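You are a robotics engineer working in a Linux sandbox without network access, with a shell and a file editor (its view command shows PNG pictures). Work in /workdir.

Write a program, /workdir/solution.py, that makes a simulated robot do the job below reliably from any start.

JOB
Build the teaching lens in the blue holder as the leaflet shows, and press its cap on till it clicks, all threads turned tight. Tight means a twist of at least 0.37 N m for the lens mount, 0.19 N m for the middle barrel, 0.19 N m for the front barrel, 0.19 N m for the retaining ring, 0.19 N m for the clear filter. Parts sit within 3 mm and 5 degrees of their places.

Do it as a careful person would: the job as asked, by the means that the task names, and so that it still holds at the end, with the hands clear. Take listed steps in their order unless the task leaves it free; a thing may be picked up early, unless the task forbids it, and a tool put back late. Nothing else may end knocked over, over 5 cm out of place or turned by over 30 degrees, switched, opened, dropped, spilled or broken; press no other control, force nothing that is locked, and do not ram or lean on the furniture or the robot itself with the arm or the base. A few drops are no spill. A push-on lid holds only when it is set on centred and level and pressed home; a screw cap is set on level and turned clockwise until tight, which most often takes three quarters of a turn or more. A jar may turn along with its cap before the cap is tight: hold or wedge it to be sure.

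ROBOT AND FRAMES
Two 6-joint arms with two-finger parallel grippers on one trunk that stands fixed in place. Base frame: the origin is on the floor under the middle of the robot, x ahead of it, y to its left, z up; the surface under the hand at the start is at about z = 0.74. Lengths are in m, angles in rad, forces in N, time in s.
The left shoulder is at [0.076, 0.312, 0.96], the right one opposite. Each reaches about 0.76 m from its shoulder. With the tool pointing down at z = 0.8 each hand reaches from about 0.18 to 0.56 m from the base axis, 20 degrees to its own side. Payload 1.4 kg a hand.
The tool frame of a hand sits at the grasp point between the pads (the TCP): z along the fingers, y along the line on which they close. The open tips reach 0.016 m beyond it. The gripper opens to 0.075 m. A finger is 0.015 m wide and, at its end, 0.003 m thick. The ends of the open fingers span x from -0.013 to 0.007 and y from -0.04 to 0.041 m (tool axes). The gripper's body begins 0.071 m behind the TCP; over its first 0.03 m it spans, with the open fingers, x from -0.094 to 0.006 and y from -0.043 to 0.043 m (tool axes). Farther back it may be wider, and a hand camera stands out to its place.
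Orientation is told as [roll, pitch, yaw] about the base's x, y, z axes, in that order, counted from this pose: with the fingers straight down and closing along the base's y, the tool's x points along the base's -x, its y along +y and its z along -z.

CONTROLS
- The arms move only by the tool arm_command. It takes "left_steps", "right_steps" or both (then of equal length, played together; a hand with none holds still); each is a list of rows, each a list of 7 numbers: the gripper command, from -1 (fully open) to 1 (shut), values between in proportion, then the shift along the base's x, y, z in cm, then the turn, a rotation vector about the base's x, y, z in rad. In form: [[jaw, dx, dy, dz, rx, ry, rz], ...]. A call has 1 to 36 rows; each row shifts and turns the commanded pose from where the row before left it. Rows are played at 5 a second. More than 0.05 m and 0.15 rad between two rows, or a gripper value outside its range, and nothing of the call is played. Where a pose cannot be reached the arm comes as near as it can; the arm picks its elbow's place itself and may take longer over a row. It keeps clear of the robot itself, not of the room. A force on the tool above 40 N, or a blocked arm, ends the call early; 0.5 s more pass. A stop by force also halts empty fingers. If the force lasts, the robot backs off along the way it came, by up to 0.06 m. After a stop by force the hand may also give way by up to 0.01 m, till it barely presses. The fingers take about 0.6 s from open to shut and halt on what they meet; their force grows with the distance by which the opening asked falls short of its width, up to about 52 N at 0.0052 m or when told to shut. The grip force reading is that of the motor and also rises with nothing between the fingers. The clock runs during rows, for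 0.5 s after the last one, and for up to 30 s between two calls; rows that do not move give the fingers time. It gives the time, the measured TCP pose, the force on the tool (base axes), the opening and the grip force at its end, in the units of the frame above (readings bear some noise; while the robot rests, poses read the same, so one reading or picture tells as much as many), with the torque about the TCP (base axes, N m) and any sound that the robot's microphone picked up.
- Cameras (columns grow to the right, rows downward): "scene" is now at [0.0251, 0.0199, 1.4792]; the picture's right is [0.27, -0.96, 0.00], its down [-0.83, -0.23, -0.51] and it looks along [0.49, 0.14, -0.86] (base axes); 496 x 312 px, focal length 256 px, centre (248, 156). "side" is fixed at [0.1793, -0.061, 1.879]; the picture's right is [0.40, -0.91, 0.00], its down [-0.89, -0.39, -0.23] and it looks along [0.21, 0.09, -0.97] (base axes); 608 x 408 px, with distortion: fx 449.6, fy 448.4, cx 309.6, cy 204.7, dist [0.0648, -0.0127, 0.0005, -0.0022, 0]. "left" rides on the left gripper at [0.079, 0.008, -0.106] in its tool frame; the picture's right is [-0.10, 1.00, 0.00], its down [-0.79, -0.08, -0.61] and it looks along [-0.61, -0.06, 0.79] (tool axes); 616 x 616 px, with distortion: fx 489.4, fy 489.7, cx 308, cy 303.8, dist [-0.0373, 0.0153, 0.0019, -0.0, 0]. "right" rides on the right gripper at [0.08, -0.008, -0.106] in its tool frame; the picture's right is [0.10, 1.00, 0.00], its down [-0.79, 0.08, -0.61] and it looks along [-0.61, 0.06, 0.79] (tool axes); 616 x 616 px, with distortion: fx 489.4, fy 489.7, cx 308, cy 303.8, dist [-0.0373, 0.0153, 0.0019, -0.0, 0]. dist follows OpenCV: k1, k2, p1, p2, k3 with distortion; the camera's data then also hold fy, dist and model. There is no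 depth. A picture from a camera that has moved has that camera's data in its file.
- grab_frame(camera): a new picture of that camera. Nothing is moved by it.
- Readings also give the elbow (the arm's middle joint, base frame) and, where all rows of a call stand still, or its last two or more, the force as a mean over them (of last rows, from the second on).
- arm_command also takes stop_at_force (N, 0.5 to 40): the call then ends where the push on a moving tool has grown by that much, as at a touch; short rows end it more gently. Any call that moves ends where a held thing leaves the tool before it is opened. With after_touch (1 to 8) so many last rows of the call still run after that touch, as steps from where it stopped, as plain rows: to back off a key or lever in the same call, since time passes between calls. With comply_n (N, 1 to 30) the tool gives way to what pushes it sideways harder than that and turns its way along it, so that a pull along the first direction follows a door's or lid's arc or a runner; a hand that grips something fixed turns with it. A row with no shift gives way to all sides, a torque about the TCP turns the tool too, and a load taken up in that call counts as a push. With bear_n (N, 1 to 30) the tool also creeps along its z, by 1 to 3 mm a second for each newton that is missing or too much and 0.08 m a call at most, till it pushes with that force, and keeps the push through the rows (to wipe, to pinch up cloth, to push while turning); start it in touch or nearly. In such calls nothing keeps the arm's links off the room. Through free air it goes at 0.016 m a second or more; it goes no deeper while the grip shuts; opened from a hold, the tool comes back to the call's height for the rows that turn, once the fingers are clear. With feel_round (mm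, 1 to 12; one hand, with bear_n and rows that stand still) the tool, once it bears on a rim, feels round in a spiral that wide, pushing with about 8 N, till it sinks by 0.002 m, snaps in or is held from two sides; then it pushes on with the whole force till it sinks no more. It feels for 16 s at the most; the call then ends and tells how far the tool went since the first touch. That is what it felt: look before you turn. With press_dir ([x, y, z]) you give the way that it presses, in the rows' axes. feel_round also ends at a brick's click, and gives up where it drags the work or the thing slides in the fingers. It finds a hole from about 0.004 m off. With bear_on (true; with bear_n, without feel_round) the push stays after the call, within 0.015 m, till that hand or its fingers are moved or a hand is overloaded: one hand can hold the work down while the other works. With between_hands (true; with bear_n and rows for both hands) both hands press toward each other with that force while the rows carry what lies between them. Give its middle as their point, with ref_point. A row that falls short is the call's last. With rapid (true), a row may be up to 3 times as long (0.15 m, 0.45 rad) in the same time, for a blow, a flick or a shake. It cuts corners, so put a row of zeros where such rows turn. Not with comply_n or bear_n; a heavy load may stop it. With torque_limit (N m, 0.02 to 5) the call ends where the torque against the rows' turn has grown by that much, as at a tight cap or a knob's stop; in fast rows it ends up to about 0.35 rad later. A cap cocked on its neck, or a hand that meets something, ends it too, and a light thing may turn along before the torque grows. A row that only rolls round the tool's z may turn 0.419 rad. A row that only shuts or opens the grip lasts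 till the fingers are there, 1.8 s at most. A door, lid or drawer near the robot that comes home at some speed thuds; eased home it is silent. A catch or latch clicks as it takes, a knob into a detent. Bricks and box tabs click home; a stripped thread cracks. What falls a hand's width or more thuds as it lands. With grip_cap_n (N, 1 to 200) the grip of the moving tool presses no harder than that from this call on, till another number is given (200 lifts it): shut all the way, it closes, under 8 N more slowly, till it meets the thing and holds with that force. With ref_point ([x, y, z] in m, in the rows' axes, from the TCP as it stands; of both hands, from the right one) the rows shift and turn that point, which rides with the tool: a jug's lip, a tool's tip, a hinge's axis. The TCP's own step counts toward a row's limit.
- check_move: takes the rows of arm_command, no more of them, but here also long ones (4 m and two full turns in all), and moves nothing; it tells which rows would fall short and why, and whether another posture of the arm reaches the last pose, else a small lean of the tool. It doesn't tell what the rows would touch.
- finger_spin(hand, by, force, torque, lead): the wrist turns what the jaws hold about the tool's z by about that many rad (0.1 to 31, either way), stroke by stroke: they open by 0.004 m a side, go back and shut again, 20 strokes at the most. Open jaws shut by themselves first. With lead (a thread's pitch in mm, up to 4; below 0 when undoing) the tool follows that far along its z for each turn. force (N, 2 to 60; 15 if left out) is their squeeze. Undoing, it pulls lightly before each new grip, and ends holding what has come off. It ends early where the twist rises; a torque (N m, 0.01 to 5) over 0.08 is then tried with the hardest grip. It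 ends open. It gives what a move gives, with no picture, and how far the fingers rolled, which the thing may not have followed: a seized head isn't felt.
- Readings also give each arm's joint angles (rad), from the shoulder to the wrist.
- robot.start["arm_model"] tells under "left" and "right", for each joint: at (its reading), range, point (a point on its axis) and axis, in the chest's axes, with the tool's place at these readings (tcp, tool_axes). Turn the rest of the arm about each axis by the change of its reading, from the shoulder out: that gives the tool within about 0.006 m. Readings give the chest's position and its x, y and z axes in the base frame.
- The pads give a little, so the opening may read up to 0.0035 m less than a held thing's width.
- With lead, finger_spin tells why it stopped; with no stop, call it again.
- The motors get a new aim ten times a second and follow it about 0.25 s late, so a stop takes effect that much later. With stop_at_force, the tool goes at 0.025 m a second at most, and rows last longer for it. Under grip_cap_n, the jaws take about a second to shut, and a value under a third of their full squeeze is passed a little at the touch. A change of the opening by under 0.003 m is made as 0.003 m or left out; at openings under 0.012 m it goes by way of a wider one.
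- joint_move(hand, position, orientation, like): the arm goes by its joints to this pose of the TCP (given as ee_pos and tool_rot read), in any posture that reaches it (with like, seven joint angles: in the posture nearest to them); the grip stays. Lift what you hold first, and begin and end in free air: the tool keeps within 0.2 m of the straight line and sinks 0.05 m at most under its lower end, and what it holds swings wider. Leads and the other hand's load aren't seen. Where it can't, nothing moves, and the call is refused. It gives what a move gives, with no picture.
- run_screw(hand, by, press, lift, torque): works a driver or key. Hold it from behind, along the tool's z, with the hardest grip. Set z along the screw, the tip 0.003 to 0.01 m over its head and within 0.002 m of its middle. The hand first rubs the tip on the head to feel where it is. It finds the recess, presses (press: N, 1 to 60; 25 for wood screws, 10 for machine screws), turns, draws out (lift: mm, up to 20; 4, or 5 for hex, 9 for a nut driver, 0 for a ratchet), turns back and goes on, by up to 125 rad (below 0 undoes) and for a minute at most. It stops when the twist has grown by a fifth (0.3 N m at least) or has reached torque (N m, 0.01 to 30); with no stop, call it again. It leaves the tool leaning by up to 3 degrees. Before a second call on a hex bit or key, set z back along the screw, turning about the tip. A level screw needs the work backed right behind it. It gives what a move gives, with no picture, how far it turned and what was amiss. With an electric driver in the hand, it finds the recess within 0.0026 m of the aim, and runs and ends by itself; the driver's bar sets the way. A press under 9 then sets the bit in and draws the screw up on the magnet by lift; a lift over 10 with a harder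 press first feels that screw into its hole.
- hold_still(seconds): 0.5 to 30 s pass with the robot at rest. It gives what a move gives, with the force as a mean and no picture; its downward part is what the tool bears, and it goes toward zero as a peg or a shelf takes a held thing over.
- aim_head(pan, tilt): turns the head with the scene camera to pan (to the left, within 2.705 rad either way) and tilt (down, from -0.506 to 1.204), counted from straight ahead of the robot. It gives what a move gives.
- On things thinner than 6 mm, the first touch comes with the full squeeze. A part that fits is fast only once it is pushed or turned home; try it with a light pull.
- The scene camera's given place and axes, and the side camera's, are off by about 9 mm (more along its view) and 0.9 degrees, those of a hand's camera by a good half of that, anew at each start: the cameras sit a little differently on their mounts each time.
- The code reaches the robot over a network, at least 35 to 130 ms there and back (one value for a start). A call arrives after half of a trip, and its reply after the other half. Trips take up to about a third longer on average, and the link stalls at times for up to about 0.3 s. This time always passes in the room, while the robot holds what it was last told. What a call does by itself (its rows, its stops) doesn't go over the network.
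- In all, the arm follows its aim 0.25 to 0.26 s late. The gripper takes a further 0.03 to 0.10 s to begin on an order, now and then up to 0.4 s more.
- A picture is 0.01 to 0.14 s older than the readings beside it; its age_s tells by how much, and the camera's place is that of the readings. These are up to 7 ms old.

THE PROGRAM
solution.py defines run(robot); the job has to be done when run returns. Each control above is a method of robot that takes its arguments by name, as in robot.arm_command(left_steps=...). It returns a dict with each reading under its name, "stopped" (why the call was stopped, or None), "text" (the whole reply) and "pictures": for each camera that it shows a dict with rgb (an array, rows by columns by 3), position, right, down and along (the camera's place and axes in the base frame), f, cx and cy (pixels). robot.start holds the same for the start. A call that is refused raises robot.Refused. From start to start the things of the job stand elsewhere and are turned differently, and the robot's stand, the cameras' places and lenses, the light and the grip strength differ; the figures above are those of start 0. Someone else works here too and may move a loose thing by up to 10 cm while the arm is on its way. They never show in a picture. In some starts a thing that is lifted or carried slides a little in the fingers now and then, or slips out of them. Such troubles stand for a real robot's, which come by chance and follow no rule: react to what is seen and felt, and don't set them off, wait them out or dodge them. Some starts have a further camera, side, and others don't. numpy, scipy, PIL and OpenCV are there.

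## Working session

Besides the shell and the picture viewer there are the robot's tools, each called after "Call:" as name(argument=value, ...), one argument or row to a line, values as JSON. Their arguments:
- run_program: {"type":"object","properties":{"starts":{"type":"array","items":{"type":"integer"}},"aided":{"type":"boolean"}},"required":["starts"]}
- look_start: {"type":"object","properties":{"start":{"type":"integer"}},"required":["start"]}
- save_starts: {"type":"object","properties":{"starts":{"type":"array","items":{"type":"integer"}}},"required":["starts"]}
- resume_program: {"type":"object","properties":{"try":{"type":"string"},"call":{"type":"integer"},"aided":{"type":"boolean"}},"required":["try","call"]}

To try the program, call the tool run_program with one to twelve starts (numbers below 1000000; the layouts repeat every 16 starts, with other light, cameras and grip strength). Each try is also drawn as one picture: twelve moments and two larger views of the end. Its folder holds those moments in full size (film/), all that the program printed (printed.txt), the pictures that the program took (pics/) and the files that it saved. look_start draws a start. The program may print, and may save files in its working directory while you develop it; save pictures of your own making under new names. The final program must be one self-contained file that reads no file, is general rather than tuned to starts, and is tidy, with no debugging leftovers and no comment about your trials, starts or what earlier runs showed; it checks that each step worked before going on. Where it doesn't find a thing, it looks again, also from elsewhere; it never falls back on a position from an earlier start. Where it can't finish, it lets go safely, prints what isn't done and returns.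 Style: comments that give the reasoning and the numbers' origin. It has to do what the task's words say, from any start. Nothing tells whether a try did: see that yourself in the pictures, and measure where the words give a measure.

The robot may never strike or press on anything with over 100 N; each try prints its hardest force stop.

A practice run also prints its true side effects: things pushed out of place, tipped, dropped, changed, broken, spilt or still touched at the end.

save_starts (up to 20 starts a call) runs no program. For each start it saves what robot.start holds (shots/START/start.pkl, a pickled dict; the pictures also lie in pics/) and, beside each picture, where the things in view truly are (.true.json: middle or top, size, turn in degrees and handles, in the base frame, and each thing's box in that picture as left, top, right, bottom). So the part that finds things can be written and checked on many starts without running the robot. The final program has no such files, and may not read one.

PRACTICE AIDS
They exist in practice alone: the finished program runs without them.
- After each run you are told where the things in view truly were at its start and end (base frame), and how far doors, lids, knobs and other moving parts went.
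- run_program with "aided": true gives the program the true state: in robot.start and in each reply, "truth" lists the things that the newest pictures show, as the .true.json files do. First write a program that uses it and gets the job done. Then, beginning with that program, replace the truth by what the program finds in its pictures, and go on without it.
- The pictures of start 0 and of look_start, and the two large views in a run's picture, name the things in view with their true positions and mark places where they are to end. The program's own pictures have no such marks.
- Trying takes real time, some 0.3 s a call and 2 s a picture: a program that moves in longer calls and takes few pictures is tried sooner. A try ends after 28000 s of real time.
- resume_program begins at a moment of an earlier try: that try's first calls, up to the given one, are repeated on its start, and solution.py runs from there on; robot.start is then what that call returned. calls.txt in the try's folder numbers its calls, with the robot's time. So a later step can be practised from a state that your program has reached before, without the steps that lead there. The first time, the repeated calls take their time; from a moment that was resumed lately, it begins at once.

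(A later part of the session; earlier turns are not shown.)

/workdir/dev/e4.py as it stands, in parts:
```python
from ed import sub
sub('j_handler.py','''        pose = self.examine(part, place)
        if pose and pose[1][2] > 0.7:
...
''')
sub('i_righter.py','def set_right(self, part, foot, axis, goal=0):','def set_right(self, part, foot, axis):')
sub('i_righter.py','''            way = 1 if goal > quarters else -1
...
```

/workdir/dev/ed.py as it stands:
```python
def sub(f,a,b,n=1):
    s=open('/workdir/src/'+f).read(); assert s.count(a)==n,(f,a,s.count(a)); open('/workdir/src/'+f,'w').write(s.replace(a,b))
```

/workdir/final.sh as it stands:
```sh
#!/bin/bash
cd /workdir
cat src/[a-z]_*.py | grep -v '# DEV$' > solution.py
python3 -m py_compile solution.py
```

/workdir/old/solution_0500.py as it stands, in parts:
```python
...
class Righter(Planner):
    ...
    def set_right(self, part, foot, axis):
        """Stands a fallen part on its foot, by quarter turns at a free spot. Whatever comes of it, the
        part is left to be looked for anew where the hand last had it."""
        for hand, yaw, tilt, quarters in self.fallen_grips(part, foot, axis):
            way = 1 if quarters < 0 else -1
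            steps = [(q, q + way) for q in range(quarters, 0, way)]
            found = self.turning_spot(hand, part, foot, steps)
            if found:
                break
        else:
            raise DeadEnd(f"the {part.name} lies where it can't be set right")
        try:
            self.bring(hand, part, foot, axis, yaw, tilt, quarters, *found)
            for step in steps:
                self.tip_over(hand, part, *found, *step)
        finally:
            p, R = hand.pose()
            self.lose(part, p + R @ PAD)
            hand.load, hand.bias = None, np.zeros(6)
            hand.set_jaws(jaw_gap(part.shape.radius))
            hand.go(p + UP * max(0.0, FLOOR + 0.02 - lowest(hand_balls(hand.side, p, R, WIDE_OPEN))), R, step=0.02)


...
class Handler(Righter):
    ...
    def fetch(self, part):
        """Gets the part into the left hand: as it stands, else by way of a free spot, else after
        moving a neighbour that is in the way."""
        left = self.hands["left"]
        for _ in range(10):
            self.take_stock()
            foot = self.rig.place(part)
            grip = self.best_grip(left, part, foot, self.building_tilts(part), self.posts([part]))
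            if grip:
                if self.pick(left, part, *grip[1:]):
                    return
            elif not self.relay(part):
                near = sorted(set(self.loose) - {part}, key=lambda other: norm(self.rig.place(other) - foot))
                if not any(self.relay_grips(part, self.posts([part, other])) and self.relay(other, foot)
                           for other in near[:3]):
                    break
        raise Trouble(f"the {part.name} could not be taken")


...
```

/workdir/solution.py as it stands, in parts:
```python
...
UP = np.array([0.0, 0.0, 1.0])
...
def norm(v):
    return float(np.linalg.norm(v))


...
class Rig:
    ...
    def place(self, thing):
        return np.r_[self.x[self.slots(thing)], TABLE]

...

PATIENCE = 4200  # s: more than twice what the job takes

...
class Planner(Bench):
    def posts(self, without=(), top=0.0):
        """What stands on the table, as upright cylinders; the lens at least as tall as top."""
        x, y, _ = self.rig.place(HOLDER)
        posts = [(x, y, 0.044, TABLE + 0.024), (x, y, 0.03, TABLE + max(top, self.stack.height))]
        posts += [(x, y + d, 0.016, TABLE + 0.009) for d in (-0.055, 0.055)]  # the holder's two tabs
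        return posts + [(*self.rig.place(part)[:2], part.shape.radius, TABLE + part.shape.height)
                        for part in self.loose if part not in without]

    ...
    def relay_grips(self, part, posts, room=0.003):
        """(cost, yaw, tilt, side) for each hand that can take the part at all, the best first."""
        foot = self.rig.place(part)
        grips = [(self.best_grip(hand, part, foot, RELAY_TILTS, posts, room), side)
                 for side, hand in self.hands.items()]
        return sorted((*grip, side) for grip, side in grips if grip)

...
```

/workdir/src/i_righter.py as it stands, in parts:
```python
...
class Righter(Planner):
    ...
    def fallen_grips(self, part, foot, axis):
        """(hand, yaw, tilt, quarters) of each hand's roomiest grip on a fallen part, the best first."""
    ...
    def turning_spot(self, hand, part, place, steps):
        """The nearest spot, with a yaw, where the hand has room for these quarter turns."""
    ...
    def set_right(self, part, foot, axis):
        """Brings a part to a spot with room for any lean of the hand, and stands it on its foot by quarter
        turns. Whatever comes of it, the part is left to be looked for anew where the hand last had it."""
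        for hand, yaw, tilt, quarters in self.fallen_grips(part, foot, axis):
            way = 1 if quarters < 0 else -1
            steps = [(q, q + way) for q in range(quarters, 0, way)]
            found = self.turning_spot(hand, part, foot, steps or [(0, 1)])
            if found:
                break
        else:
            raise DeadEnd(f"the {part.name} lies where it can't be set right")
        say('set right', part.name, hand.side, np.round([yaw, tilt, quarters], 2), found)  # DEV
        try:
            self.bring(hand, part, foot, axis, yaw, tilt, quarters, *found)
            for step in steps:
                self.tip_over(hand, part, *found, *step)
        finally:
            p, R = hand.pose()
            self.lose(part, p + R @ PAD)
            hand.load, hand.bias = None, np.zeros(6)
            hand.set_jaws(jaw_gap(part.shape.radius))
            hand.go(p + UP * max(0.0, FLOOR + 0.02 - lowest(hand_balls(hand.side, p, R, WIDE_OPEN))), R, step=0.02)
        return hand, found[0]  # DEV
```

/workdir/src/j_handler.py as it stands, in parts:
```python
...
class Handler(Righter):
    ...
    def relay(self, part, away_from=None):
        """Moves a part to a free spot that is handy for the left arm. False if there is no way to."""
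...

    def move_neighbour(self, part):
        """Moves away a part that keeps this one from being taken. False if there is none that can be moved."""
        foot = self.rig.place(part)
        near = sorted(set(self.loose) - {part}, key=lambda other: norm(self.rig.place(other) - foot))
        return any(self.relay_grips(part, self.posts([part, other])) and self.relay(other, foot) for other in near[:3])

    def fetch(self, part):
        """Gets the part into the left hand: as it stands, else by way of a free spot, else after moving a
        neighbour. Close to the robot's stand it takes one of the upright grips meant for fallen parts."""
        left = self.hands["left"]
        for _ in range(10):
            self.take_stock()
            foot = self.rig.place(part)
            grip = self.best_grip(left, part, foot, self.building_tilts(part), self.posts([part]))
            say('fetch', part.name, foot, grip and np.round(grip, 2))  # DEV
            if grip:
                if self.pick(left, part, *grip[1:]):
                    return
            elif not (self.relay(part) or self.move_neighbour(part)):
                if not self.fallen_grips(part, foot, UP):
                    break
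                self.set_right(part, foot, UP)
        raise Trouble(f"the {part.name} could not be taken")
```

Call:
run_program(
  starts=[223,220,221,224,226,229],
  aided=true,
)

```text
start 223: the program ran to its end; ended at 1118 s after 344 calls; force stops 0; side effects: none; picture: runs/053_start223/film.png
truly, at the start (base frame, m): small lens cell middle [0.29, -0.281, 0.752], turned -86.0 degrees; aperture ring middle [0.337, 0.344, 0.749], turned -162.0 degrees; iris unit middle [0.635, 0.101, 0.749], turned -60.0 degrees; flat lens cell middle [0.532, -0.226, 0.747], turned -139.0 degrees; focus ring middle [0.393, 0.097, 0.752], turned 96.0 degrees; large lens cell middle [0.402, 0.244, 0.75], turned -37.0 degrees; lens mount middle [0.59, 0.416, 0.757], turned -112.0 degrees; middle barrel middle [0.431, -0.456, 0.76], turned -156.0 degrees; front barrel middle [0.467, -0.012, 0.762], turned -88.0 degrees; retaining ring middle [0.424, -0.228, 0.751], turned 41.0 degrees; clear filter middle [0.454, -0.112, 0.745], turned 146.0 degrees; front cap middle [0.647, 0.009, 0.746], turned -74.0 degrees
truly, at the end (base frame, m): small lens cell middle [0.29, -0.281, 0.752], turned -86.0 degrees; aperture ring middle [0.337, 0.344, 0.749], turned -162.0 degrees; iris unit middle [0.635, 0.101, 0.749], turned -60.0 degrees; flat lens cell middle [0.532, -0.226, 0.747], turned -139.0 degrees; focus ring middle [0.211, 0.4, 0.752], turned 75.0 degrees; large lens cell middle [0.402, 0.244, 0.75], turned -37.0 degrees; lens mount middle [0.59, 0.416, 0.757], turned -112.0 degrees; middle barrel middle [0.431, -0.456, 0.76], turned -156.0 degrees; front barrel middle [0.467, -0.012, 0.762], turned -88.0 degrees; retaining ring middle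 [0.424, -0.228, 0.751], turned 41.0 degrees; clear filter middle [0.454, -0.112, 0.745], turned 146.0 degrees; front cap middle [0.647, 0.009, 0.746], turned -74.0 degrees
<run_path>.DeadEnd: the focus ring was not found

start 220: the program ran to its end; ended at 455 s after 294 calls; force stops 0; side effects: none; picture: runs/053_start220/film.png
truly, at the start (base frame, m): small lens cell middle [0.385, -0.005, 0.752], turned -115.0 degrees; aperture ring middle [0.328, 0.164, 0.749], turned -89.0 degrees; iris unit middle [0.553, 0.363, 0.749], turned -103.0 degrees; flat lens cell middle [0.363, -0.289, 0.747], turned -10.0 degrees; focus ring middle [0.437, 0.177, 0.752], turned -20.0 degrees; large lens cell middle [0.645, 0.137, 0.75], turned -72.0 degrees; lens mount middle [0.297, 0.547, 0.757], turned 111.0 degrees; middle barrel middle [0.638, 0.035, 0.76], turned 134.0 degrees; front barrel middle [0.555, -0.122, 0.762], turned 57.0 degrees; retaining ring middle [0.504, -0.027, 0.751], turned -84.0 degrees; clear filter middle [0.64, 0.253, 0.745], turned 171.0 degrees; front cap middle [0.537, 0.21, 0.746], turned 171.0 degrees
truly, at the end (base frame, m): small lens cell middle [0.28, -0.122, 0.752], turned -136.0 degrees; aperture ring middle [0.328, 0.164, 0.749], turned -89.0 degrees; iris unit middle [0.553, 0.363, 0.749], turned -103.0 degrees; flat lens cell middle [0.363, -0.289, 0.747], turned -10.0 degrees; focus ring middle [0.437, 0.177, 0.752], turned -20.0 degrees; large lens cell middle [0.645, 0.137, 0.75], turned -72.0 degrees; lens mount middle [0.297, 0.547, 0.757], turned 111.0 degrees; middle barrel middle [0.638, 0.035, 0.76], turned 134.0 degrees; front barrel middle [0.278, -0.02, 0.762], turned 25.0 degrees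; retaining ring middle [0.504, -0.027, 0.751], turned -84.0 degrees; clear filter middle [0.64, 0.253, 0.745], turned 171.0 degrees; front cap middle [0.537, 0.21, 0.746], turned 171.0 degrees

start 221: the program ran to its end; ended at 1100 s after 303 calls; force stops 0; side effects: none; picture: runs/053_start221/film.png
truly, at the start (base frame, m): small lens cell middle [0.473, 0.035, 0.752], turned -136.0 degrees; aperture ring middle [0.44, 0.179, 0.749], turned -70.0 degrees; iris unit middle [0.303, 0.279, 0.749], turned 143.0 degrees; flat lens cell middle [0.472, -0.27, 0.747], turned 57.0 degrees; focus ring middle [0.617, 0.248, 0.752], turned 66.0 degrees; large lens cell middle [0.569, 0.339, 0.75], turned 128.0 degrees; lens mount middle [0.461, 0.331, 0.757], turned 19.0 degrees; middle barrel middle [0.446, -0.147, 0.76], turned -59.0 degrees; front barrel middle [0.503, -0.051, 0.762], turned 65.0 degrees; retaining ring middle [0.541, -0.174, 0.751], turned -12.0 degrees; clear filter middle [0.648, 0.501, 0.745], turned -98.0 degrees; front cap middle [0.269, 0.127, 0.746], turned -141.0 degrees
truly, at the end (base frame, m): small lens cell middle [0.506, 0.104, 0.752], turned -124.0 degrees; aperture ring middle [0.44, 0.179, 0.749], turned -70.0 degrees; iris unit middle [0.303, 0.279, 0.749], turned 143.0 degrees; flat lens cell middle [0.472, -0.27, 0.747], turned 57.0 degrees; focus ring middle [0.617, 0.248, 0.752], turned 66.0 degrees; large lens cell middle [0.569, 0.339, 0.75], turned 128.0 degrees; lens mount middle [0.461, 0.331, 0.757], turned 19.0 degrees; middle barrel middle [0.446, -0.147, 0.76], turned -59.0 degrees; front barrel middle [0.503, -0.051, 0.762], turned 65.0 degrees; retaining ring middle [0.541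, -0.174, 0.751], turned -12.0 degrees; clear filter middle [0.648, 0.501, 0.745], turned -98.0 degrees; front cap middle [0.214, 0.401, 0.746], turned -102.0 degrees
<run_path>.DeadEnd: the front cap was not found

start 224: the program ran to its end; ended at 1086 s after 361 calls; force stops 0; side effects: none; picture: runs/053_start224/film.png
truly, at the start (base frame, m): small lens cell middle [0.593, 0.159, 0.752], turned -177.0 degrees; aperture ring middle [0.406, 0.411, 0.749], turned 56.0 degrees; iris unit middle [0.396, 0.232, 0.749], turned 161.0 degrees; flat lens cell middle [0.372, -0.147, 0.747], turned 145.0 degrees; focus ring middle [0.472, 0.61, 0.752], turned 13.0 degrees; large lens cell middle [0.34, 0.553, 0.75], turned -80.0 degrees; lens mount middle [0.545, 0.27, 0.757], turned -127.0 degrees; middle barrel middle [0.403, 0.022, 0.76], turned -147.0 degrees; front barrel middle [0.548, -0.007, 0.762], turned -44.0 degrees; retaining ring middle [0.651, -0.258, 0.751], turned 144.0 degrees; clear filter middle [0.439, 0.149, 0.745], turned -97.0 degrees; front cap middle [0.604, 0.097, 0.746], turned -175.0 degrees
truly, at the end (base frame, m): small lens cell middle [0.21, 0.399, 0.752], turned 180.0 degrees; aperture ring middle [0.406, 0.411, 0.749], turned 56.0 degrees; iris unit middle [0.396, 0.232, 0.749], turned 161.0 degrees; flat lens cell middle [0.372, -0.147, 0.747], turned 145.0 degrees; focus ring middle [0.472, 0.61, 0.752], turned 13.0 degrees; large lens cell middle [0.34, 0.553, 0.75], turned -80.0 degrees; lens mount middle [0.545, 0.27, 0.757], turned -127.0 degrees; middle barrel middle [0.403, 0.022, 0.76], turned -147.0 degrees; front barrel middle [0.548, -0.007, 0.762], turned -44.0 degrees; retaining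 ring middle [0.651, -0.258, 0.751], turned 144.0 degrees; clear filter middle [0.439, 0.149, 0.745], turned -97.0 degrees; front cap middle [0.604, 0.097, 0.746], turned -175.0 degrees
<run_path>.DeadEnd: the small lens cell was not found

start 226: the program ran to its end; ended at 1717 s after 333 calls; force stops 0; side effects: none; picture: runs/053_start226/film.png
truly, at the start (base frame, m): small lens cell middle [0.68, -0.006, 0.752], turned 23.0 degrees; aperture ring middle [0.634, 0.603, 0.749], turned -168.0 degrees; iris unit middle [0.454, 0.518, 0.749], turned -20.0 degrees; flat lens cell middle [0.54, 0.01, 0.747], turned -168.0 degrees; focus ring middle [0.591, 0.122, 0.752], turned 14.0 degrees; large lens cell middle [0.483, 0.685, 0.75], turned 161.0 degrees; lens mount middle [0.441, 0.116, 0.757], turned 90.0 degrees; middle barrel middle [0.37, -0.093, 0.76], turned 75.0 degrees; front barrel middle [0.498, 0.391, 0.762], turned 56.0 degrees; retaining ring middle [0.389, -0.233, 0.751], turned 149.0 degrees; clear filter middle [0.304, 0.229, 0.745], turned -165.0 degrees; front cap middle [0.419, 0.279, 0.746], turned 90.0 degrees
truly, at the end (base frame, m): small lens cell middle [0.68, -0.006, 0.752], turned 23.0 degrees; aperture ring middle [0.634, 0.603, 0.749], turned -168.0 degrees; iris unit middle [0.454, 0.518, 0.749], turned -20.0 degrees; flat lens cell middle [0.54, 0.01, 0.747], turned -168.0 degrees; focus ring middle [0.591, 0.122, 0.752], turned 14.0 degrees; large lens cell middle [0.483, 0.685, 0.75], turned 161.0 degrees; lens mount middle [0.441, 0.116, 0.757], turned 90.0 degrees; middle barrel middle [0.211, 0.052, 0.76], turned 57.0 degrees; front barrel middle [0.498, 0.391, 0.762], turned 56.0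 degrees; retaining ring middle [0.389, -0.233, 0.751], turned 149.0 degrees; clear filter middle [0.304, 0.229, 0.745], turned -165.0 degrees; front cap middle [0.419, 0.279, 0.746], turned 90.0 degrees
<run_path>.DeadEnd: the middle barrel was not found

start 229: the program ran to its end; ended at 1266 s after 322 calls; force stops 0; side effects: none; picture: runs/053_start229/film.png
truly, at the start (base frame, m): small lens cell middle [0.411, -0.242, 0.752], turned 82.0 degrees; aperture ring middle [0.318, 0.563, 0.749], turned 153.0 degrees; iris unit middle [0.48, 0.224, 0.749], turned -145.0 degrees; flat lens cell middle [0.51, -0.128, 0.747], turned 110.0 degrees; focus ring middle [0.374, 0.122, 0.752], turned -144.0 degrees; large lens cell middle [0.466, 0.042, 0.75], turned 154.0 degrees; lens mount middle [0.583, 0.242, 0.757], turned -8.0 degrees; middle barrel middle [0.437, -0.044, 0.76], turned 110.0 degrees; front barrel middle [0.607, 0.149, 0.762], turned 25.0 degrees; retaining ring middle [0.593, -0.083, 0.751], turned 118.0 degrees; clear filter middle [0.662, 0.252, 0.745], turned -86.0 degrees; front cap middle [0.618, 0.04, 0.746], turned 162.0 degrees
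truly, at the end (base frame, m): small lens cell middle [0.411, -0.242, 0.752], turned 82.0 degrees; aperture ring middle [0.318, 0.563, 0.749], turned 153.0 degrees; iris unit middle [0.48, 0.224, 0.749], turned -145.0 degrees; flat lens cell middle [0.51, -0.128, 0.747], turned 110.0 degrees; focus ring middle [0.374, 0.122, 0.752], turned -144.0 degrees; large lens cell middle [0.466, 0.042, 0.75], turned 154.0 degrees; lens mount middle [0.583, 0.242, 0.757], turned -8.0 degrees; middle barrel middle [0.192, 0.17, 0.76], turned 143.0 degrees; front barrel middle [0.607, 0.149, 0.762], turned 25.0 degrees; retaining ring middle [0.593, -0.083, 0.751], turned 118.0 degrees; clear filter middle [0.662, 0.252, 0.745], turned -86.0 degrees; front cap middle [0.618, 0.04, 0.746], turned 162.0 degrees
<run_path>.DeadEnd: the middle barrel was not found
```

```bash
cd /workdir; for d in runs/053_*; do echo == $d; grep -h -E "RESULT|ERROR|TROUBLE|PLANT|^set right|^relay" $d/say.txt | cut -c1-220; done
```

```text
== runs/053_start220
PLANT small lens cell right [ 0.235 -0.48   0.74 ] -2.3 0.72
relay small lens cell right -1.55 0.35
RESULT small lens cell [ 0.235 -0.48   0.74 ] ok 75
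PLANT front barrel left [ 0.225 -0.2    0.74 ] -2.45 0.82
relay front barrel left -2.45 0.83
RESULT front barrel [ 0.225 -0.2    0.74 ] ok 80
== runs/053_start221
PLANT small lens cell left [ 0.236 -0.112  0.74 ] -2.37 0.72
RESULT planting [ 0.236 -0.112  0.74 ] the small lens cell does not lie as expected
PLANT front cap left [0.21 0.4  0.74] -0.01 -0.38
ERROR search:1822 < take_stock:1831 < fetch:1950 < body:2405 DeadEnd('the front cap was not found')
== runs/053_start223
PLANT focus ring left [0.21 0.4  0.74] -0.01 -0.38
ERROR search:1822 < take_stock:1831 < fetch:1950 < body:2405 DeadEnd('the focus ring was not found')
== runs/053_start224
PLANT small lens cell left [ 0.236 -0.112  0.74 ] -2.37 0.72
RESULT small lens cell [ 0.236 -0.112  0.74 ] ok 53
PLANT small lens cell left [0.21 0.4  0.74] -0.31 -0.18
ERROR search:1822 < take_stock:1831 < fetch:1950 < body:2405 DeadEnd('the small lens cell was not found')
== runs/053_start226
PLANT middle barrel right [0.21 0.05 0.74] 0.27 -0.18
ERROR search:1822 < take_stock:1831 < fetch:1950 < body:2405 DeadEnd('the middle barrel was not found')
== runs/053_start229
PLANT middle barrel right [0.225 0.12  0.74 ] 0.3 -0.18
ERROR search:1822 < take_stock:1831 < fetch:1950 < body:2405 DeadEnd('the middle barrel was not found')
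```

```bash
cd /workdir/dev; export OMP_NUM_THREADS=1 OPENBLAS_NUM_THREADS=1; cat > /tmp/e5.py <<'EOF'
from ed import sub
sub('j_handler.py', '''    def move_neighbour(self, part):
        """Moves away a part that keeps this one from being taken. False if there is none that can be moved."""
        foot = self.rig.place(part)
        near = sorted(set(self.loose) - {part}, key=lambda other: norm(self.rig.place(other) - foot))
        return any(self.relay_grips(part, self.posts([part, other])) and self.relay(other, foot) for other in near[:3])

    def fetch(self, part):
        """Gets the part into the left hand: as it stands, else by way of a free spot, else after moving a
        neighbour. Close to the robot's stand it takes one of the upright grips meant for fallen parts."""
''', '''    def fetch(self, part):
        """Gets the part into the left hand: as it stands, else by way of a free spot, else after
        moving a neighbour that is in the way."""
''')
sub('j_handler.py', '''            elif not (self.relay(part) or self.move_neighbour(part)):
                if not self.fallen_grips(part, foot, UP):
                    break
                self.set_right(part, foot, UP)
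''', '''            elif not self.relay(part):
                near = sorted(set(self.loose) - {part}, key=lambda other: norm(self.rig.place(other) - foot))
                if not any(self.relay_grips(part, self.posts([part, other])) and self.relay(other, foot)
                           for other in near[:3]):
                    break
''')
sub('i_righter.py', '''        """Brings a part to a spot with room for any lean of the hand, and stands it on its foot by quarter
        turns. Whatever comes of it, the part is left to be looked for anew where the hand last had it."""
''', '''        """Stands a fallen part on its foot, by quarter turns at a free spot. Whatever comes of it, the
        part is left to be looked for anew where the hand last had it."""
''')
sub('i_righter.py', "found = self.turning_spot(hand, part, foot, steps or [(0, 1)])", "found = self.turning_spot(hand, part, foot, steps)")
EOF
PYTHONPATH=. python3 /tmp/e5.py; cd ..; ./final.sh; diff old/solution_0500.py solution.py; awk 'length>120' solution.py; cp solution.py old/solution_0655.py
grep -H "^TIME" runs/05[013]*/say.txt runs/047*/say.txt | cut -c1-170; for d in runs/052_* runs/049_*; do echo -n "$(stat -c %y $d/film.png | cut -c12-16) "; done; echo
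```

```text
1314c1314
<     def route(self, hand, start, goal):
---
>     def leg(self, hand, start, goal):
1345a1346,1363
>     def route(self, hand, start, goal):
>         """The way in one leg, else in two, by a pose in the open with the hand in line with the arm: the
>         shortest turn between two headings may lead round the back, where the wrist can't follow."""
>         corners = self.leg(hand, start, goal)
>         if corners:
>             return corners
>         poses = []
>         for angle, reach, z in itertools.product(np.arange(-0.9, 0.91, 0.3), (0.3, 0.38), (0.84, 0.89, 0.94)):
>             pose = np.r_[shoulder(hand.side)[:2], z] + heading(angle) * reach, turn(angle - yaw_of(start[1])) @ start[1]
>             if hand.reaches(*pose) and self.travel_gap(hand, *pose) > 0.02:
>                 poses.append(pose)
>         for pose in sorted(poses, key=lambda pose: norm(pose[0] - start[0]) + norm(pose[0] - goal[0]))[:4]:
>             last = self.leg(hand, pose, goal)
>             first = last and self.leg(hand, start, pose)
>             if first:
>                 return first + last
>         return None
> 
1949c1967
<                 if self.travel_gap(hand, *pose) > 0.018 and len(self.route(hand, hand.pose(), pose) or ()) == 1:
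---
>                 if self.travel_gap(hand, *pose) > 0.018 and len(self.leg(hand, hand.pose(), pose) or ()) == 1:
runs/050_start209/say.txt:TIME wall 248 cpu 53 {'arm_command': 107, 'aim_head': 1, 'grab_frame': 53, 'hold_still': 35}
runs/050_start219/say.txt:TIME wall 202 cpu 22 {'arm_command': 90, 'aim_head': 1, 'grab_frame': 53, 'hold_still': 36}
runs/051_start209/say.txt:TIME wall 312 cpu 71 {'arm_command': 145, 'aim_head': 1, 'grab_frame': 59, 'hold_still': 37}
runs/053_start220/say.txt:TIME wall 713 cpu 84 {'arm_command': 396, 'aim_head': 1, 'grab_frame': 117, 'hold_still': 75}
runs/053_start221/say.txt:TIME wall 2194 cpu 752 {'arm_command': 665, 'aim_head': 1, 'grab_frame': 145, 'hold_still': 97}
runs/053_start223/say.txt:TIME wall 2093 cpu 651 {'arm_command': 643, 'aim_head': 2, 'grab_frame': 170, 'hold_still': 114}
runs/053_start224/say.txt:TIME wall 2065 cpu 617 {'arm_command': 654, 'aim_head': 1, 'grab_frame': 161, 'hold_still': 104}
runs/053_start226/say.txt:TIME wall 3370 cpu 1554 {'arm_command': 984, 'aim_head': 1, 'grab_frame': 151, 'hold_still': 105}
runs/053_start229/say.txt:TIME wall 2482 cpu 921 {'arm_command': 734, 'aim_head': 1, 'grab_frame': 160, 'hold_still': 101}
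runs/047_start161/say.txt:TIME wall 2480 cpu 186 {'arm_command': 1831, 'aim_head': 1, 'grab_frame': 203, 'hold_still': 131}
runs/047_start163/say.txt:TIME wall 2538 cpu 149 {'arm_command': 1945, 'aim_head': 1, 'grab_frame': 193, 'hold_still': 138}
runs/047_start164/say.txt:TIME wall 2359 cpu 148 {'arm_command': 1776, 'aim_head': 1, 'grab_frame': 195, 'hold_still': 127}
runs/047_start172/say.txt:TIME wall 2023 cpu 788 {'arm_command': 747, 'aim_head': 1, 'grab_frame': 176, 'hold_still': 104}
runs/047_start177/say.txt:TIME wall 2333 cpu 178 {'arm_command': 1702, 'aim_head': 1, 'grab_frame': 182, 'hold_still': 123}
runs/047_start178/say.txt:TIME wall 2485 cpu 219 {'arm_command': 1789, 'aim_head': 1, 'grab_frame': 188, 'hold_still': 139}
runs/047_start179/say.txt:TIME wall 2376 cpu 134 {'arm_command': 1810, 'aim_head': 1, 'grab_frame': 200, 'hold_still': 139}
runs/047_start180/say.txt:TIME wall 2445 cpu 209 {'arm_command': 1740, 'aim_head': 1, 'grab_frame': 196, 'hold_still': 139}
runs/047_start181/say.txt:TIME wall 2586 cpu 164 {'arm_command': 1912, 'aim_head': 1, 'grab_frame': 216, 'hold_still': 147}
runs/047_start185/say.txt:TIME wall 2383 cpu 183 {'arm_command': 1759, 'aim_head': 1, 'grab_frame': 193, 'hold_still': 132}
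runs/047_start187/say.txt:TIME wall 2352 cpu 153 {'arm_command': 1739, 'aim_head': 1, 'grab_frame': 206, 'hold_still': 135}
runs/047_start191/say.txt:TIME wall 2682 cpu 174 {'arm_command': 1962, 'aim_head': 1, 'grab_frame': 250, 'hold_still': 168}
00:00 00:00 00:00 00:00 00:00 00:00 00:00 00:00 00:00 00:00 00:00 00:00 00:00 00:00 00:00 00:00 00:00 00:00 00:00 00:00 00:00 00:00 00:00 00:00 
```

```bash
cd /workdir; sed -i 's/^PATIENCE = 4200  # s: more than twice what the job takes$/PATIENCE = 2100  # s: a third more than the job takes/' solution.py; diff old/solution_0655.py solution.py; python3 -m py_compile solution.py
```

```text
1072c1072
< PATIENCE = 4200  # s: more than twice what the job takes
---
> PATIENCE = 2100  # s: a third more than the job takes
```

Call:
run_program(
  starts=[232,233,234,235,236,237,238,239,240,241],
)

```text
start 232: the program ran to its end; ended at 1556 s after 1000 calls; force stops 0; side effects: none; picture: runs/054_start232/film.png
truly, at the start (base frame, m): small lens cell middle [0.43, 0.316, 0.752], turned 82.0 degrees; aperture ring middle [0.426, 0.231, 0.749], turned -42.0 degrees; iris unit middle [0.701, 0.401, 0.749], turned -140.0 degrees; flat lens cell middle [0.415, -0.133, 0.747], turned -121.0 degrees; focus ring middle [0.515, 0.354, 0.752], turned -141.0 degrees; large lens cell middle [0.571, 0.496, 0.75], turned -96.0 degrees; lens mount middle [0.569, 0.001, 0.757], turned -164.0 degrees; middle barrel middle [0.651, -0.132, 0.76], turned -71.0 degrees; front barrel middle [0.356, -0.059, 0.762], turned -4.0 degrees; retaining ring middle [0.656, -0.257, 0.751], turned 72.0 degrees; clear filter middle [0.617, 0.273, 0.745], turned -73.0 degrees; front cap middle [0.355, 0.117, 0.746],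 turned -165.0 degrees
truly, at the end (base frame, m): small lens cell middle [0.52, 0.14, 0.79], turned 61.0 degrees; aperture ring middle [0.52, 0.14, 0.777], turned -51.0 degrees; iris unit middle [0.52, 0.14, 0.825], turned -167.0 degrees; flat lens cell middle [0.521, 0.14, 0.839], turned -90.0 degrees; focus ring middle [0.52, 0.14, 0.807], turned -166.0 degrees; large lens cell middle [0.52, 0.14, 0.862], turned -137.0 degrees; lens mount middle [0.52, 0.14, 0.775], turned -179.0 degrees; middle barrel middle [0.52, 0.14, 0.806], turned 6.0 degrees; front barrel middle [0.52, 0.14, 0.842], turned 61.0 degrees; retaining ring middle [0.52, 0.14, 0.869], turned 166.0 degrees; clear filter middle [0.52, 0.14, 0.883], turned -55.0 degrees; front cap middle [0.52, 0.14, 0.892], turned -152.0 degrees
The lens is built and its cap has clicked.

start 233: the program ran to its end; ended at 1574 s after 1027 calls; force stops 0; side effects: none; picture: runs/054_start233/film.png
truly, at the start (base frame, m): small lens cell middle [0.523, 0.267, 0.752], turned -169.0 degrees; aperture ring middle [0.371, 0.281, 0.749], turned -152.0 degrees; iris unit middle [0.41, 0.57, 0.749], turned 45.0 degrees; flat lens cell middle [0.49, -0.336, 0.747], turned 4.0 degrees; focus ring middle [0.4, 0.098, 0.752], turned -161.0 degrees; large lens cell middle [0.36, 0.391, 0.75], turned 98.0 degrees; lens mount middle [0.474, 0.413, 0.757], turned 68.0 degrees; middle barrel middle [0.398, -0.251, 0.76], turned -126.0 degrees; front barrel middle [0.571, -0.148, 0.762], turned 89.0 degrees; retaining ring middle [0.754, -0.134, 0.751], turned -25.0 degrees; clear filter middle [0.631, 0.478, 0.745], turned 125.0 degrees; front cap middle [0.565, 0.039, 0.746], turned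 22.0 degrees
truly, at the end (base frame, m): small lens cell middle [0.52, 0.14, 0.79], turned 176.0 degrees; aperture ring middle [0.52, 0.14, 0.777], turned -168.0 degrees; iris unit middle [0.52, 0.14, 0.825], turned -12.0 degrees; flat lens cell middle [0.52, 0.14, 0.839], turned 106.0 degrees; focus ring middle [0.52, 0.14, 0.807], turned -149.0 degrees; large lens cell middle [0.52, 0.14, 0.862], turned 62.0 degrees; lens mount middle [0.52, 0.14, 0.775], turned 7.0 degrees; middle barrel middle [0.52, 0.14, 0.806], turned -3.0 degrees; front barrel middle [0.52, 0.14, 0.842], turned 167.0 degrees; retaining ring middle [0.52, 0.14, 0.869], turned 60.0 degrees; clear filter middle [0.52, 0.14, 0.883], turned 123.0 degrees; front cap middle [0.52, 0.14, 0.892], turned -5.0 degrees
The lens is built and its cap has clicked.

start 234: the program ran to its end; ended at 1710 s after 1148 calls; force stops 0; side effects: none; picture: runs/054_start234/film.png
truly, at the start (base frame, m): small lens cell middle [0.685, -0.221, 0.752], turned 111.0 degrees; aperture ring middle [0.404, 0.575, 0.749], turned -70.0 degrees; iris unit middle [0.498, 0.401, 0.749], turned 107.0 degrees; flat lens cell middle [0.286, -0.182, 0.747], turned 126.0 degrees; focus ring middle [0.57, 0.273, 0.752], turned -25.0 degrees; large lens cell middle [0.402, 0.129, 0.75], turned 142.0 degrees; lens mount middle [0.603, 0.576, 0.757], turned -146.0 degrees; middle barrel middle [0.598, -0.083, 0.76], turned 86.0 degrees; front barrel middle [0.426, 0.004, 0.762], turned -179.0 degrees; retaining ring middle [0.56, -0.215, 0.751], turned 128.0 degrees; clear filter middle [0.638, 0.441, 0.745], turned 163.0 degrees; front cap middle [0.538, 0.031, 0.746], turned -166.0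 degrees
truly, at the end (base frame, m): small lens cell middle [0.52, 0.14, 0.79], turned 150.0 degrees; aperture ring middle [0.52, 0.14, 0.777], turned -127.0 degrees; iris unit middle [0.52, 0.14, 0.825], turned 75.0 degrees; flat lens cell middle [0.52, 0.14, 0.839], turned 171.0 degrees; focus ring middle [0.52, 0.14, 0.807], turned -41.0 degrees; large lens cell middle [0.52, 0.14, 0.862], turned 151.0 degrees; lens mount middle [0.52, 0.14, 0.775], turned 142.0 degrees; middle barrel middle [0.52, 0.14, 0.806], turned 172.0 degrees; front barrel middle [0.52, 0.14, 0.842], turned -125.0 degrees; retaining ring middle [0.52, 0.14, 0.869], turned -141.0 degrees; clear filter middle [0.52, 0.14, 0.883], turned 165.0 degrees; front cap middle [0.52, 0.14, 0.892], turned -148.0 degrees
Trouble: stopped in row 4 (left hand): the held thing left the tool; the commanded pose is now the measured one
Trouble: stopped in row 4 (left hand): the held thing left the tool; the commanded pose is now the measured one
The lens is built and its cap has clicked.

start 235: the program ran to its end; ended at 1630 s after 1113 calls; force stops 0; side effects: none; picture: runs/054_start235/film.png
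truly, at the start (base frame, m): small lens cell middle [0.553, 0.078, 0.752], turned -104.0 degrees; aperture ring middle [0.443, 0.099, 0.749], turned 62.0 degrees; iris unit middle [0.559, 0.334, 0.749], turned -134.0 degrees; flat lens cell middle [0.538, -0.206, 0.747], turned -64.0 degrees; focus ring middle [0.333, 0.621, 0.752], turned -81.0 degrees; large lens cell middle [0.593, 0.236, 0.75], turned -162.0 degrees; lens mount middle [0.342, 0.088, 0.757], turned 134.0 degrees; middle barrel middle [0.389, -0.069, 0.76], turned 34.0 degrees; front barrel middle [0.631, 0.046, 0.762], turned 90.0 degrees; retaining ring middle [0.567, -0.079, 0.751], turned -114.0 degrees; clear filter middle [0.421, 0.188, 0.745], turned -85.0 degrees; front cap middle [0.671, -0.156, 0.746], turned 35.0 degrees
truly, at the end (base frame, m): small lens cell middle [0.52, 0.14, 0.79], turned -82.0 degrees; aperture ring middle [0.52, 0.14, 0.777], turned 53.0 degrees; iris unit middle [0.52, 0.14, 0.825], turned -158.0 degrees; flat lens cell middle [0.52, 0.14, 0.839], turned -9.0 degrees; focus ring middle [0.52, 0.141, 0.807], turned -149.0 degrees; large lens cell middle [0.52, 0.14, 0.862], turned -175.0 degrees; lens mount middle [0.52, 0.14, 0.775], turned 125.0 degrees; middle barrel middle [0.52, 0.14, 0.806], turned 94.0 degrees; front barrel middle [0.52, 0.14, 0.842], turned 112.0 degrees; retaining ring middle [0.52, 0.14, 0.869], turned -44.0 degrees; clear filter middle [0.52, 0.14, 0.883], turned -66.0 degrees; front cap middle [0.52, 0.14, 0.892], turned 81.0 degrees
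Trouble: stopped in row 4 (left hand): the held thing left the tool; the commanded pose is now the measured one
Trouble: the fingers did not shut on the clear filter as they should
Trouble: stopped in row 1 (left hand): the held thing left the tool; the commanded pose is now the measured one
The lens is built and its cap has clicked.

start 236: the program ran to its end; ended at 1485 s after 1021 calls; force stops 0; side effects: none; picture: runs/054_start236/film.png
truly, at the start (base frame, m): small lens cell middle [0.385, -0.005, 0.752], turned -115.0 degrees; aperture ring middle [0.328, 0.164, 0.749], turned -89.0 degrees; iris unit middle [0.553, 0.364, 0.749], turned -103.0 degrees; flat lens cell middle [0.363, -0.289, 0.747], turned -10.0 degrees; focus ring middle [0.437, 0.177, 0.752], turned -20.0 degrees; large lens cell middle [0.645, 0.137, 0.75], turned -72.0 degrees; lens mount middle [0.297, 0.547, 0.757], turned 111.0 degrees; middle barrel middle [0.638, 0.036, 0.76], turned 134.0 degrees; front barrel middle [0.555, -0.122, 0.762], turned 57.0 degrees; retaining ring middle [0.504, -0.027, 0.751], turned -84.0 degrees; clear filter middle [0.64, 0.253, 0.745], turned 171.0 degrees; front cap middle [0.537, 0.21, 0.746], turned 171.0 degrees
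truly, at the end (base frame, m): small lens cell middle [0.52, 0.09, 0.79], turned -97.0 degrees; aperture ring middle [0.52, 0.09, 0.777], turned -79.0 degrees; iris unit middle [0.52, 0.09, 0.825], turned -135.0 degrees; flat lens cell middle [0.52, 0.09, 0.839], turned 78.0 degrees; focus ring middle [0.52, 0.09, 0.807], turned -27.0 degrees; large lens cell middle [0.52, 0.09, 0.862], turned -82.0 degrees; lens mount middle [0.52, 0.09, 0.775], turned 5.0 degrees; middle barrel middle [0.52, 0.09, 0.806], turned -165.0 degrees; front barrel middle [0.52, 0.09, 0.842], turned 133.0 degrees; retaining ring middle [0.52, 0.09, 0.869], turned -30.0 degrees; clear filter middle [0.52, 0.09, 0.883], turned -175.0 degrees; front cap middle [0.52, 0.09, 0.892], turned 158.0 degrees
The lens is built and its cap has clicked.

start 237: the program ran to its end; ended at 1615 s after 1062 calls; force stops 0; side effects: none; picture: runs/054_start237/film.png
truly, at the start (base frame, m): small lens cell middle [0.473, 0.035, 0.752], turned -136.0 degrees; aperture ring middle [0.44, 0.179, 0.749], turned -70.0 degrees; iris unit middle [0.303, 0.279, 0.749], turned 143.0 degrees; flat lens cell middle [0.472, -0.27, 0.747], turned 57.0 degrees; focus ring middle [0.617, 0.248, 0.752], turned 66.0 degrees; large lens cell middle [0.569, 0.339, 0.75], turned 128.0 degrees; lens mount middle [0.461, 0.331, 0.757], turned 19.0 degrees; middle barrel middle [0.446, -0.147, 0.76], turned -59.0 degrees; front barrel middle [0.503, -0.051, 0.762], turned 65.0 degrees; retaining ring middle [0.541, -0.174, 0.751], turned -12.0 degrees; clear filter middle [0.648, 0.501, 0.745], turned -98.0 degrees; front cap middle [0.269, 0.127, 0.746], turned -141.0 degrees
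truly, at the end (base frame, m): small lens cell middle [0.52, 0.24, 0.79], turned -111.0 degrees; aperture ring middle [0.52, 0.24, 0.777], turned -60.0 degrees; iris unit middle [0.52, 0.24, 0.825], turned -169.0 degrees; focus ring middle [0.521, 0.24, 0.807], turned 65.0 degrees; large lens cell middle [0.52, 0.24, 0.862], turned 116.0 degrees; lens mount middle [0.52, 0.24, 0.775], turned -20.0 degrees; middle barrel middle [0.52, 0.24, 0.806], turned 17.0 degrees; front barrel middle [0.52, 0.24, 0.842], turned 130.0 degrees; retaining ring middle [0.52, 0.24, 0.869], turned 81.0 degrees; clear filter middle [0.52, 0.24, 0.883], turned -91.0 degrees; front cap middle [0.52, 0.24, 0.892], turned -73.0 degrees
Trouble: stopped in row 4 (left hand): the held thing left the tool; the commanded pose is now the measured one
The lens is built and its cap has clicked.

start 238: the program ran to its end; ended at 1444 s after 979 calls; force stops 0; side effects: none; picture: runs/054_start238/film.png
truly, at the start (base frame, m): small lens cell middle [0.425, 0.2, 0.752], turned 112.0 degrees; aperture ring middle [0.416, 0.34, 0.749], turned -3.0 degrees; iris unit middle [0.364, 0.527, 0.749], turned 15.0 degrees; flat lens cell middle [0.479, -0.199, 0.747], turned 12.0 degrees; focus ring middle [0.578, 0.035, 0.752], turned 171.0 degrees; large lens cell middle [0.519, 0.261, 0.75], turned 164.0 degrees; lens mount middle [0.349, 0.241, 0.757], turned 1.0 degrees; middle barrel middle [0.356, -0.194, 0.76], turned -3.0 degrees; front barrel middle [0.424, -0.085, 0.762], turned -38.0 degrees; retaining ring middle [0.568, -0.128, 0.751], turned -76.0 degrees; clear filter middle [0.396, 0.114, 0.745], turned -73.0 degrees; front cap middle [0.593, 0.158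, 0.746], turned -164.0 degrees
truly, at the end (base frame, m): small lens cell middle [0.52, 0.14, 0.79], turned 109.0 degrees; aperture ring middle [0.52, 0.14, 0.777], turned -28.0 degrees; iris unit middle [0.521, 0.14, 0.825], turned -41.0 degrees; flat lens cell middle [0.521, 0.14, 0.839], turned 74.0 degrees; focus ring middle [0.52, 0.14, 0.807], turned 170.0 degrees; large lens cell middle [0.52, 0.14, 0.862], turned 166.0 degrees; lens mount middle [0.52, 0.14, 0.775], turned -34.0 degrees; middle barrel middle [0.52, 0.14, 0.806], turned 72.0 degrees; front barrel middle [0.52, 0.14, 0.842], turned 24.0 degrees; retaining ring middle [0.52, 0.14, 0.869], turned -1.0 degrees; clear filter middle [0.52, 0.14, 0.883], turned -29.0 degrees; front cap middle [0.52, 0.14, 0.892], turned -173.0 degrees
The lens is built and its cap has clicked.

start 239: the program ran to its end; ended at 2144 s after 1391 calls; force stops 0; side effects: none; picture: runs/054_start239/film.png
truly, at the start (base frame, m): small lens cell middle [0.29, -0.281, 0.752], turned -86.0 degrees; aperture ring middle [0.337, 0.344, 0.749], turned -162.0 degrees; iris unit middle [0.635, 0.101, 0.749], turned -60.0 degrees; flat lens cell middle [0.532, -0.226, 0.747], turned -139.0 degrees; focus ring middle [0.393, 0.097, 0.752], turned 96.0 degrees; large lens cell middle [0.402, 0.244, 0.75], turned -37.0 degrees; lens mount middle [0.59, 0.416, 0.757], turned -112.0 degrees; middle barrel middle [0.431, -0.456, 0.76], turned -156.0 degrees; front barrel middle [0.467, -0.012, 0.762], turned -88.0 degrees; retaining ring middle [0.424, -0.228, 0.751], turned 41.0 degrees; clear filter middle [0.454, -0.112, 0.745], turned 146.0 degrees; front cap middle [0.647, 0.009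, 0.746], turned -74.0 degrees
truly, at the end (base frame, m): small lens cell middle [0.52, 0.04, 0.79], turned -36.0 degrees; aperture ring middle [0.52, 0.04, 0.777], turned 141.0 degrees; iris unit middle [0.52, 0.04, 0.825], turned -71.0 degrees; flat lens cell middle [0.52, 0.039, 0.839], turned -89.0 degrees; focus ring middle [0.52, 0.04, 0.807], turned 97.0 degrees; large lens cell middle [0.52, 0.04, 0.862], turned -57.0 degrees; lens mount middle [0.52, 0.04, 0.775], turned 179.0 degrees; middle barrel middle [0.52, 0.04, 0.806], turned -12.0 degrees; front barrel middle [0.52, 0.04, 0.842], turned -115.0 degrees; retaining ring middle [0.52, 0.04, 0.869], turned 125.0 degrees; clear filter middle [0.52, 0.04, 0.883], turned -163.0 degrees; front cap middle [0.52, 0.04, 0.892], turned -42.0 degrees
Trouble: stopped in row 23 (right hand): the held thing left the tool; the commanded pose is now the measured one
The lens is built and its cap has clicked.

start 240: the program ran to its end; ended at 1527 s after 1015 calls; force stops 0; side effects: none; picture: runs/054_start240/film.png
truly, at the start (base frame, m): small lens cell middle [0.593, 0.159, 0.752], turned -177.0 degrees; aperture ring middle [0.406, 0.411, 0.749], turned 56.0 degrees; iris unit middle [0.396, 0.232, 0.749], turned 161.0 degrees; flat lens cell middle [0.372, -0.147, 0.747], turned 145.0 degrees; focus ring middle [0.472, 0.61, 0.752], turned 13.0 degrees; large lens cell middle [0.34, 0.553, 0.75], turned -80.0 degrees; lens mount middle [0.545, 0.27, 0.757], turned -127.0 degrees; middle barrel middle [0.403, 0.022, 0.76], turned -147.0 degrees; front barrel middle [0.548, -0.007, 0.762], turned -44.0 degrees; retaining ring middle [0.651, -0.258, 0.751], turned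 144.0 degrees; clear filter middle [0.439, 0.149, 0.745], turned -97.0 degrees; front cap middle [0.604, 0.097, 0.746], turned -175.0 degrees
truly, at the end (base frame, m): small lens cell middle [0.52, 0.14, 0.79], turned 179.0 degrees; aperture ring middle [0.52, 0.14, 0.777], turned 19.0 degrees; iris unit middle [0.52, 0.14, 0.825], turned 153.0 degrees; flat lens cell middle [0.521, 0.139, 0.839], turned -180.0 degrees; focus ring middle [0.52, 0.14, 0.807], turned -43.0 degrees; large lens cell middle [0.52, 0.14, 0.862], turned -142.0 degrees; lens mount middle [0.52, 0.14, 0.775], turned -169.0 degrees; middle barrel middle [0.52, 0.14, 0.806], turned -93.0 degrees; front barrel middle [0.52, 0.14, 0.842], turned 4.0 degrees; retaining ring middle [0.52, 0.14, 0.869], turned -127.0 degrees; clear filter middle [0.52, 0.14, 0.883], turned -61.0 degrees; front cap middle [0.52, 0.14, 0.892], turned -155.0 degrees
Trouble: the retaining ring is held too low
The lens is built and its cap has clicked.

start 241: the program ran to its end; ended at 1472 s after 983 calls; force stops 0; side effects: none; picture: runs/054_start241/film.png
truly, at the start (base frame, m): small lens cell middle [0.472, 0.136, 0.752], turned 0.0 degrees; aperture ring middle [0.577, 0.374, 0.749], turned -129.0 degrees; iris unit middle [0.523, 0.64, 0.749], turned -114.0 degrees; flat lens cell middle [0.53, 0.002, 0.747], turned -21.0 degrees; focus ring middle [0.435, 0.229, 0.752], turned -163.0 degrees; large lens cell middle [0.348, 0.413, 0.75], turned 167.0 degrees; lens mount middle [0.374, 0.333, 0.757], turned -164.0 degrees; middle barrel middle [0.511, -0.191, 0.76], turned -56.0 degrees; front barrel middle [0.595, 0.112, 0.762], turned -64.0 degrees; retaining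 ring middle [0.605, 0.022, 0.751], turned 77.0 degrees; clear filter middle [0.603, 0.22, 0.745], turned 174.0 degrees; front cap middle [0.439, -0.032, 0.746], turned 69.0 degrees
truly, at the end (base frame, m): small lens cell middle [0.52, 0.24, 0.79], turned 17.0 degrees; aperture ring middle [0.52, 0.24, 0.777], turned -145.0 degrees; iris unit middle [0.52, 0.24, 0.825], turned -158.0 degrees; flat lens cell middle [0.52, 0.24, 0.839], turned 4.0 degrees; focus ring middle [0.52, 0.24, 0.807], turned -159.0 degrees; large lens cell middle [0.52, 0.24, 0.862], turned 144.0 degrees; lens mount middle [0.52, 0.24, 0.775], turned 156.0 degrees; middle barrel middle [0.52, 0.24, 0.806], turned 48.0 degrees; front barrel middle [0.52, 0.24, 0.842], turned -17.0 degrees; retaining ring middle [0.52, 0.24, 0.869], turned 130.0 degrees; clear filter middle [0.52, 0.24, 0.883], turned -144.0 degrees; front cap middle [0.52, 0.24, 0.892], turned 103.0 degrees
The lens is built and its cap has clicked.
```

```bash
cd /workdir && diff solution.py old/solution_0655.py; cp solution.py old/solution_tested_054.py; cp old/solution_0655.py solution.py && python3 -m py_compile solution.py && echo compiled && grep -n "PATIENCE" solution.py && wc -l solution.py && grep -nE "open\(|pickle|truth|imwrite|np\.save|\.save\(" solution.py
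```

```text
1072c1072
< PATIENCE = 2100  # s: a third more than the job takes
---
> PATIENCE = 4200  # s: more than twice what the job takes
compiled
1072:PATIENCE = 4200  # s: more than twice what the job takes
1120:        if self.last["clock"] > PATIENCE:
2244 solution.py
```

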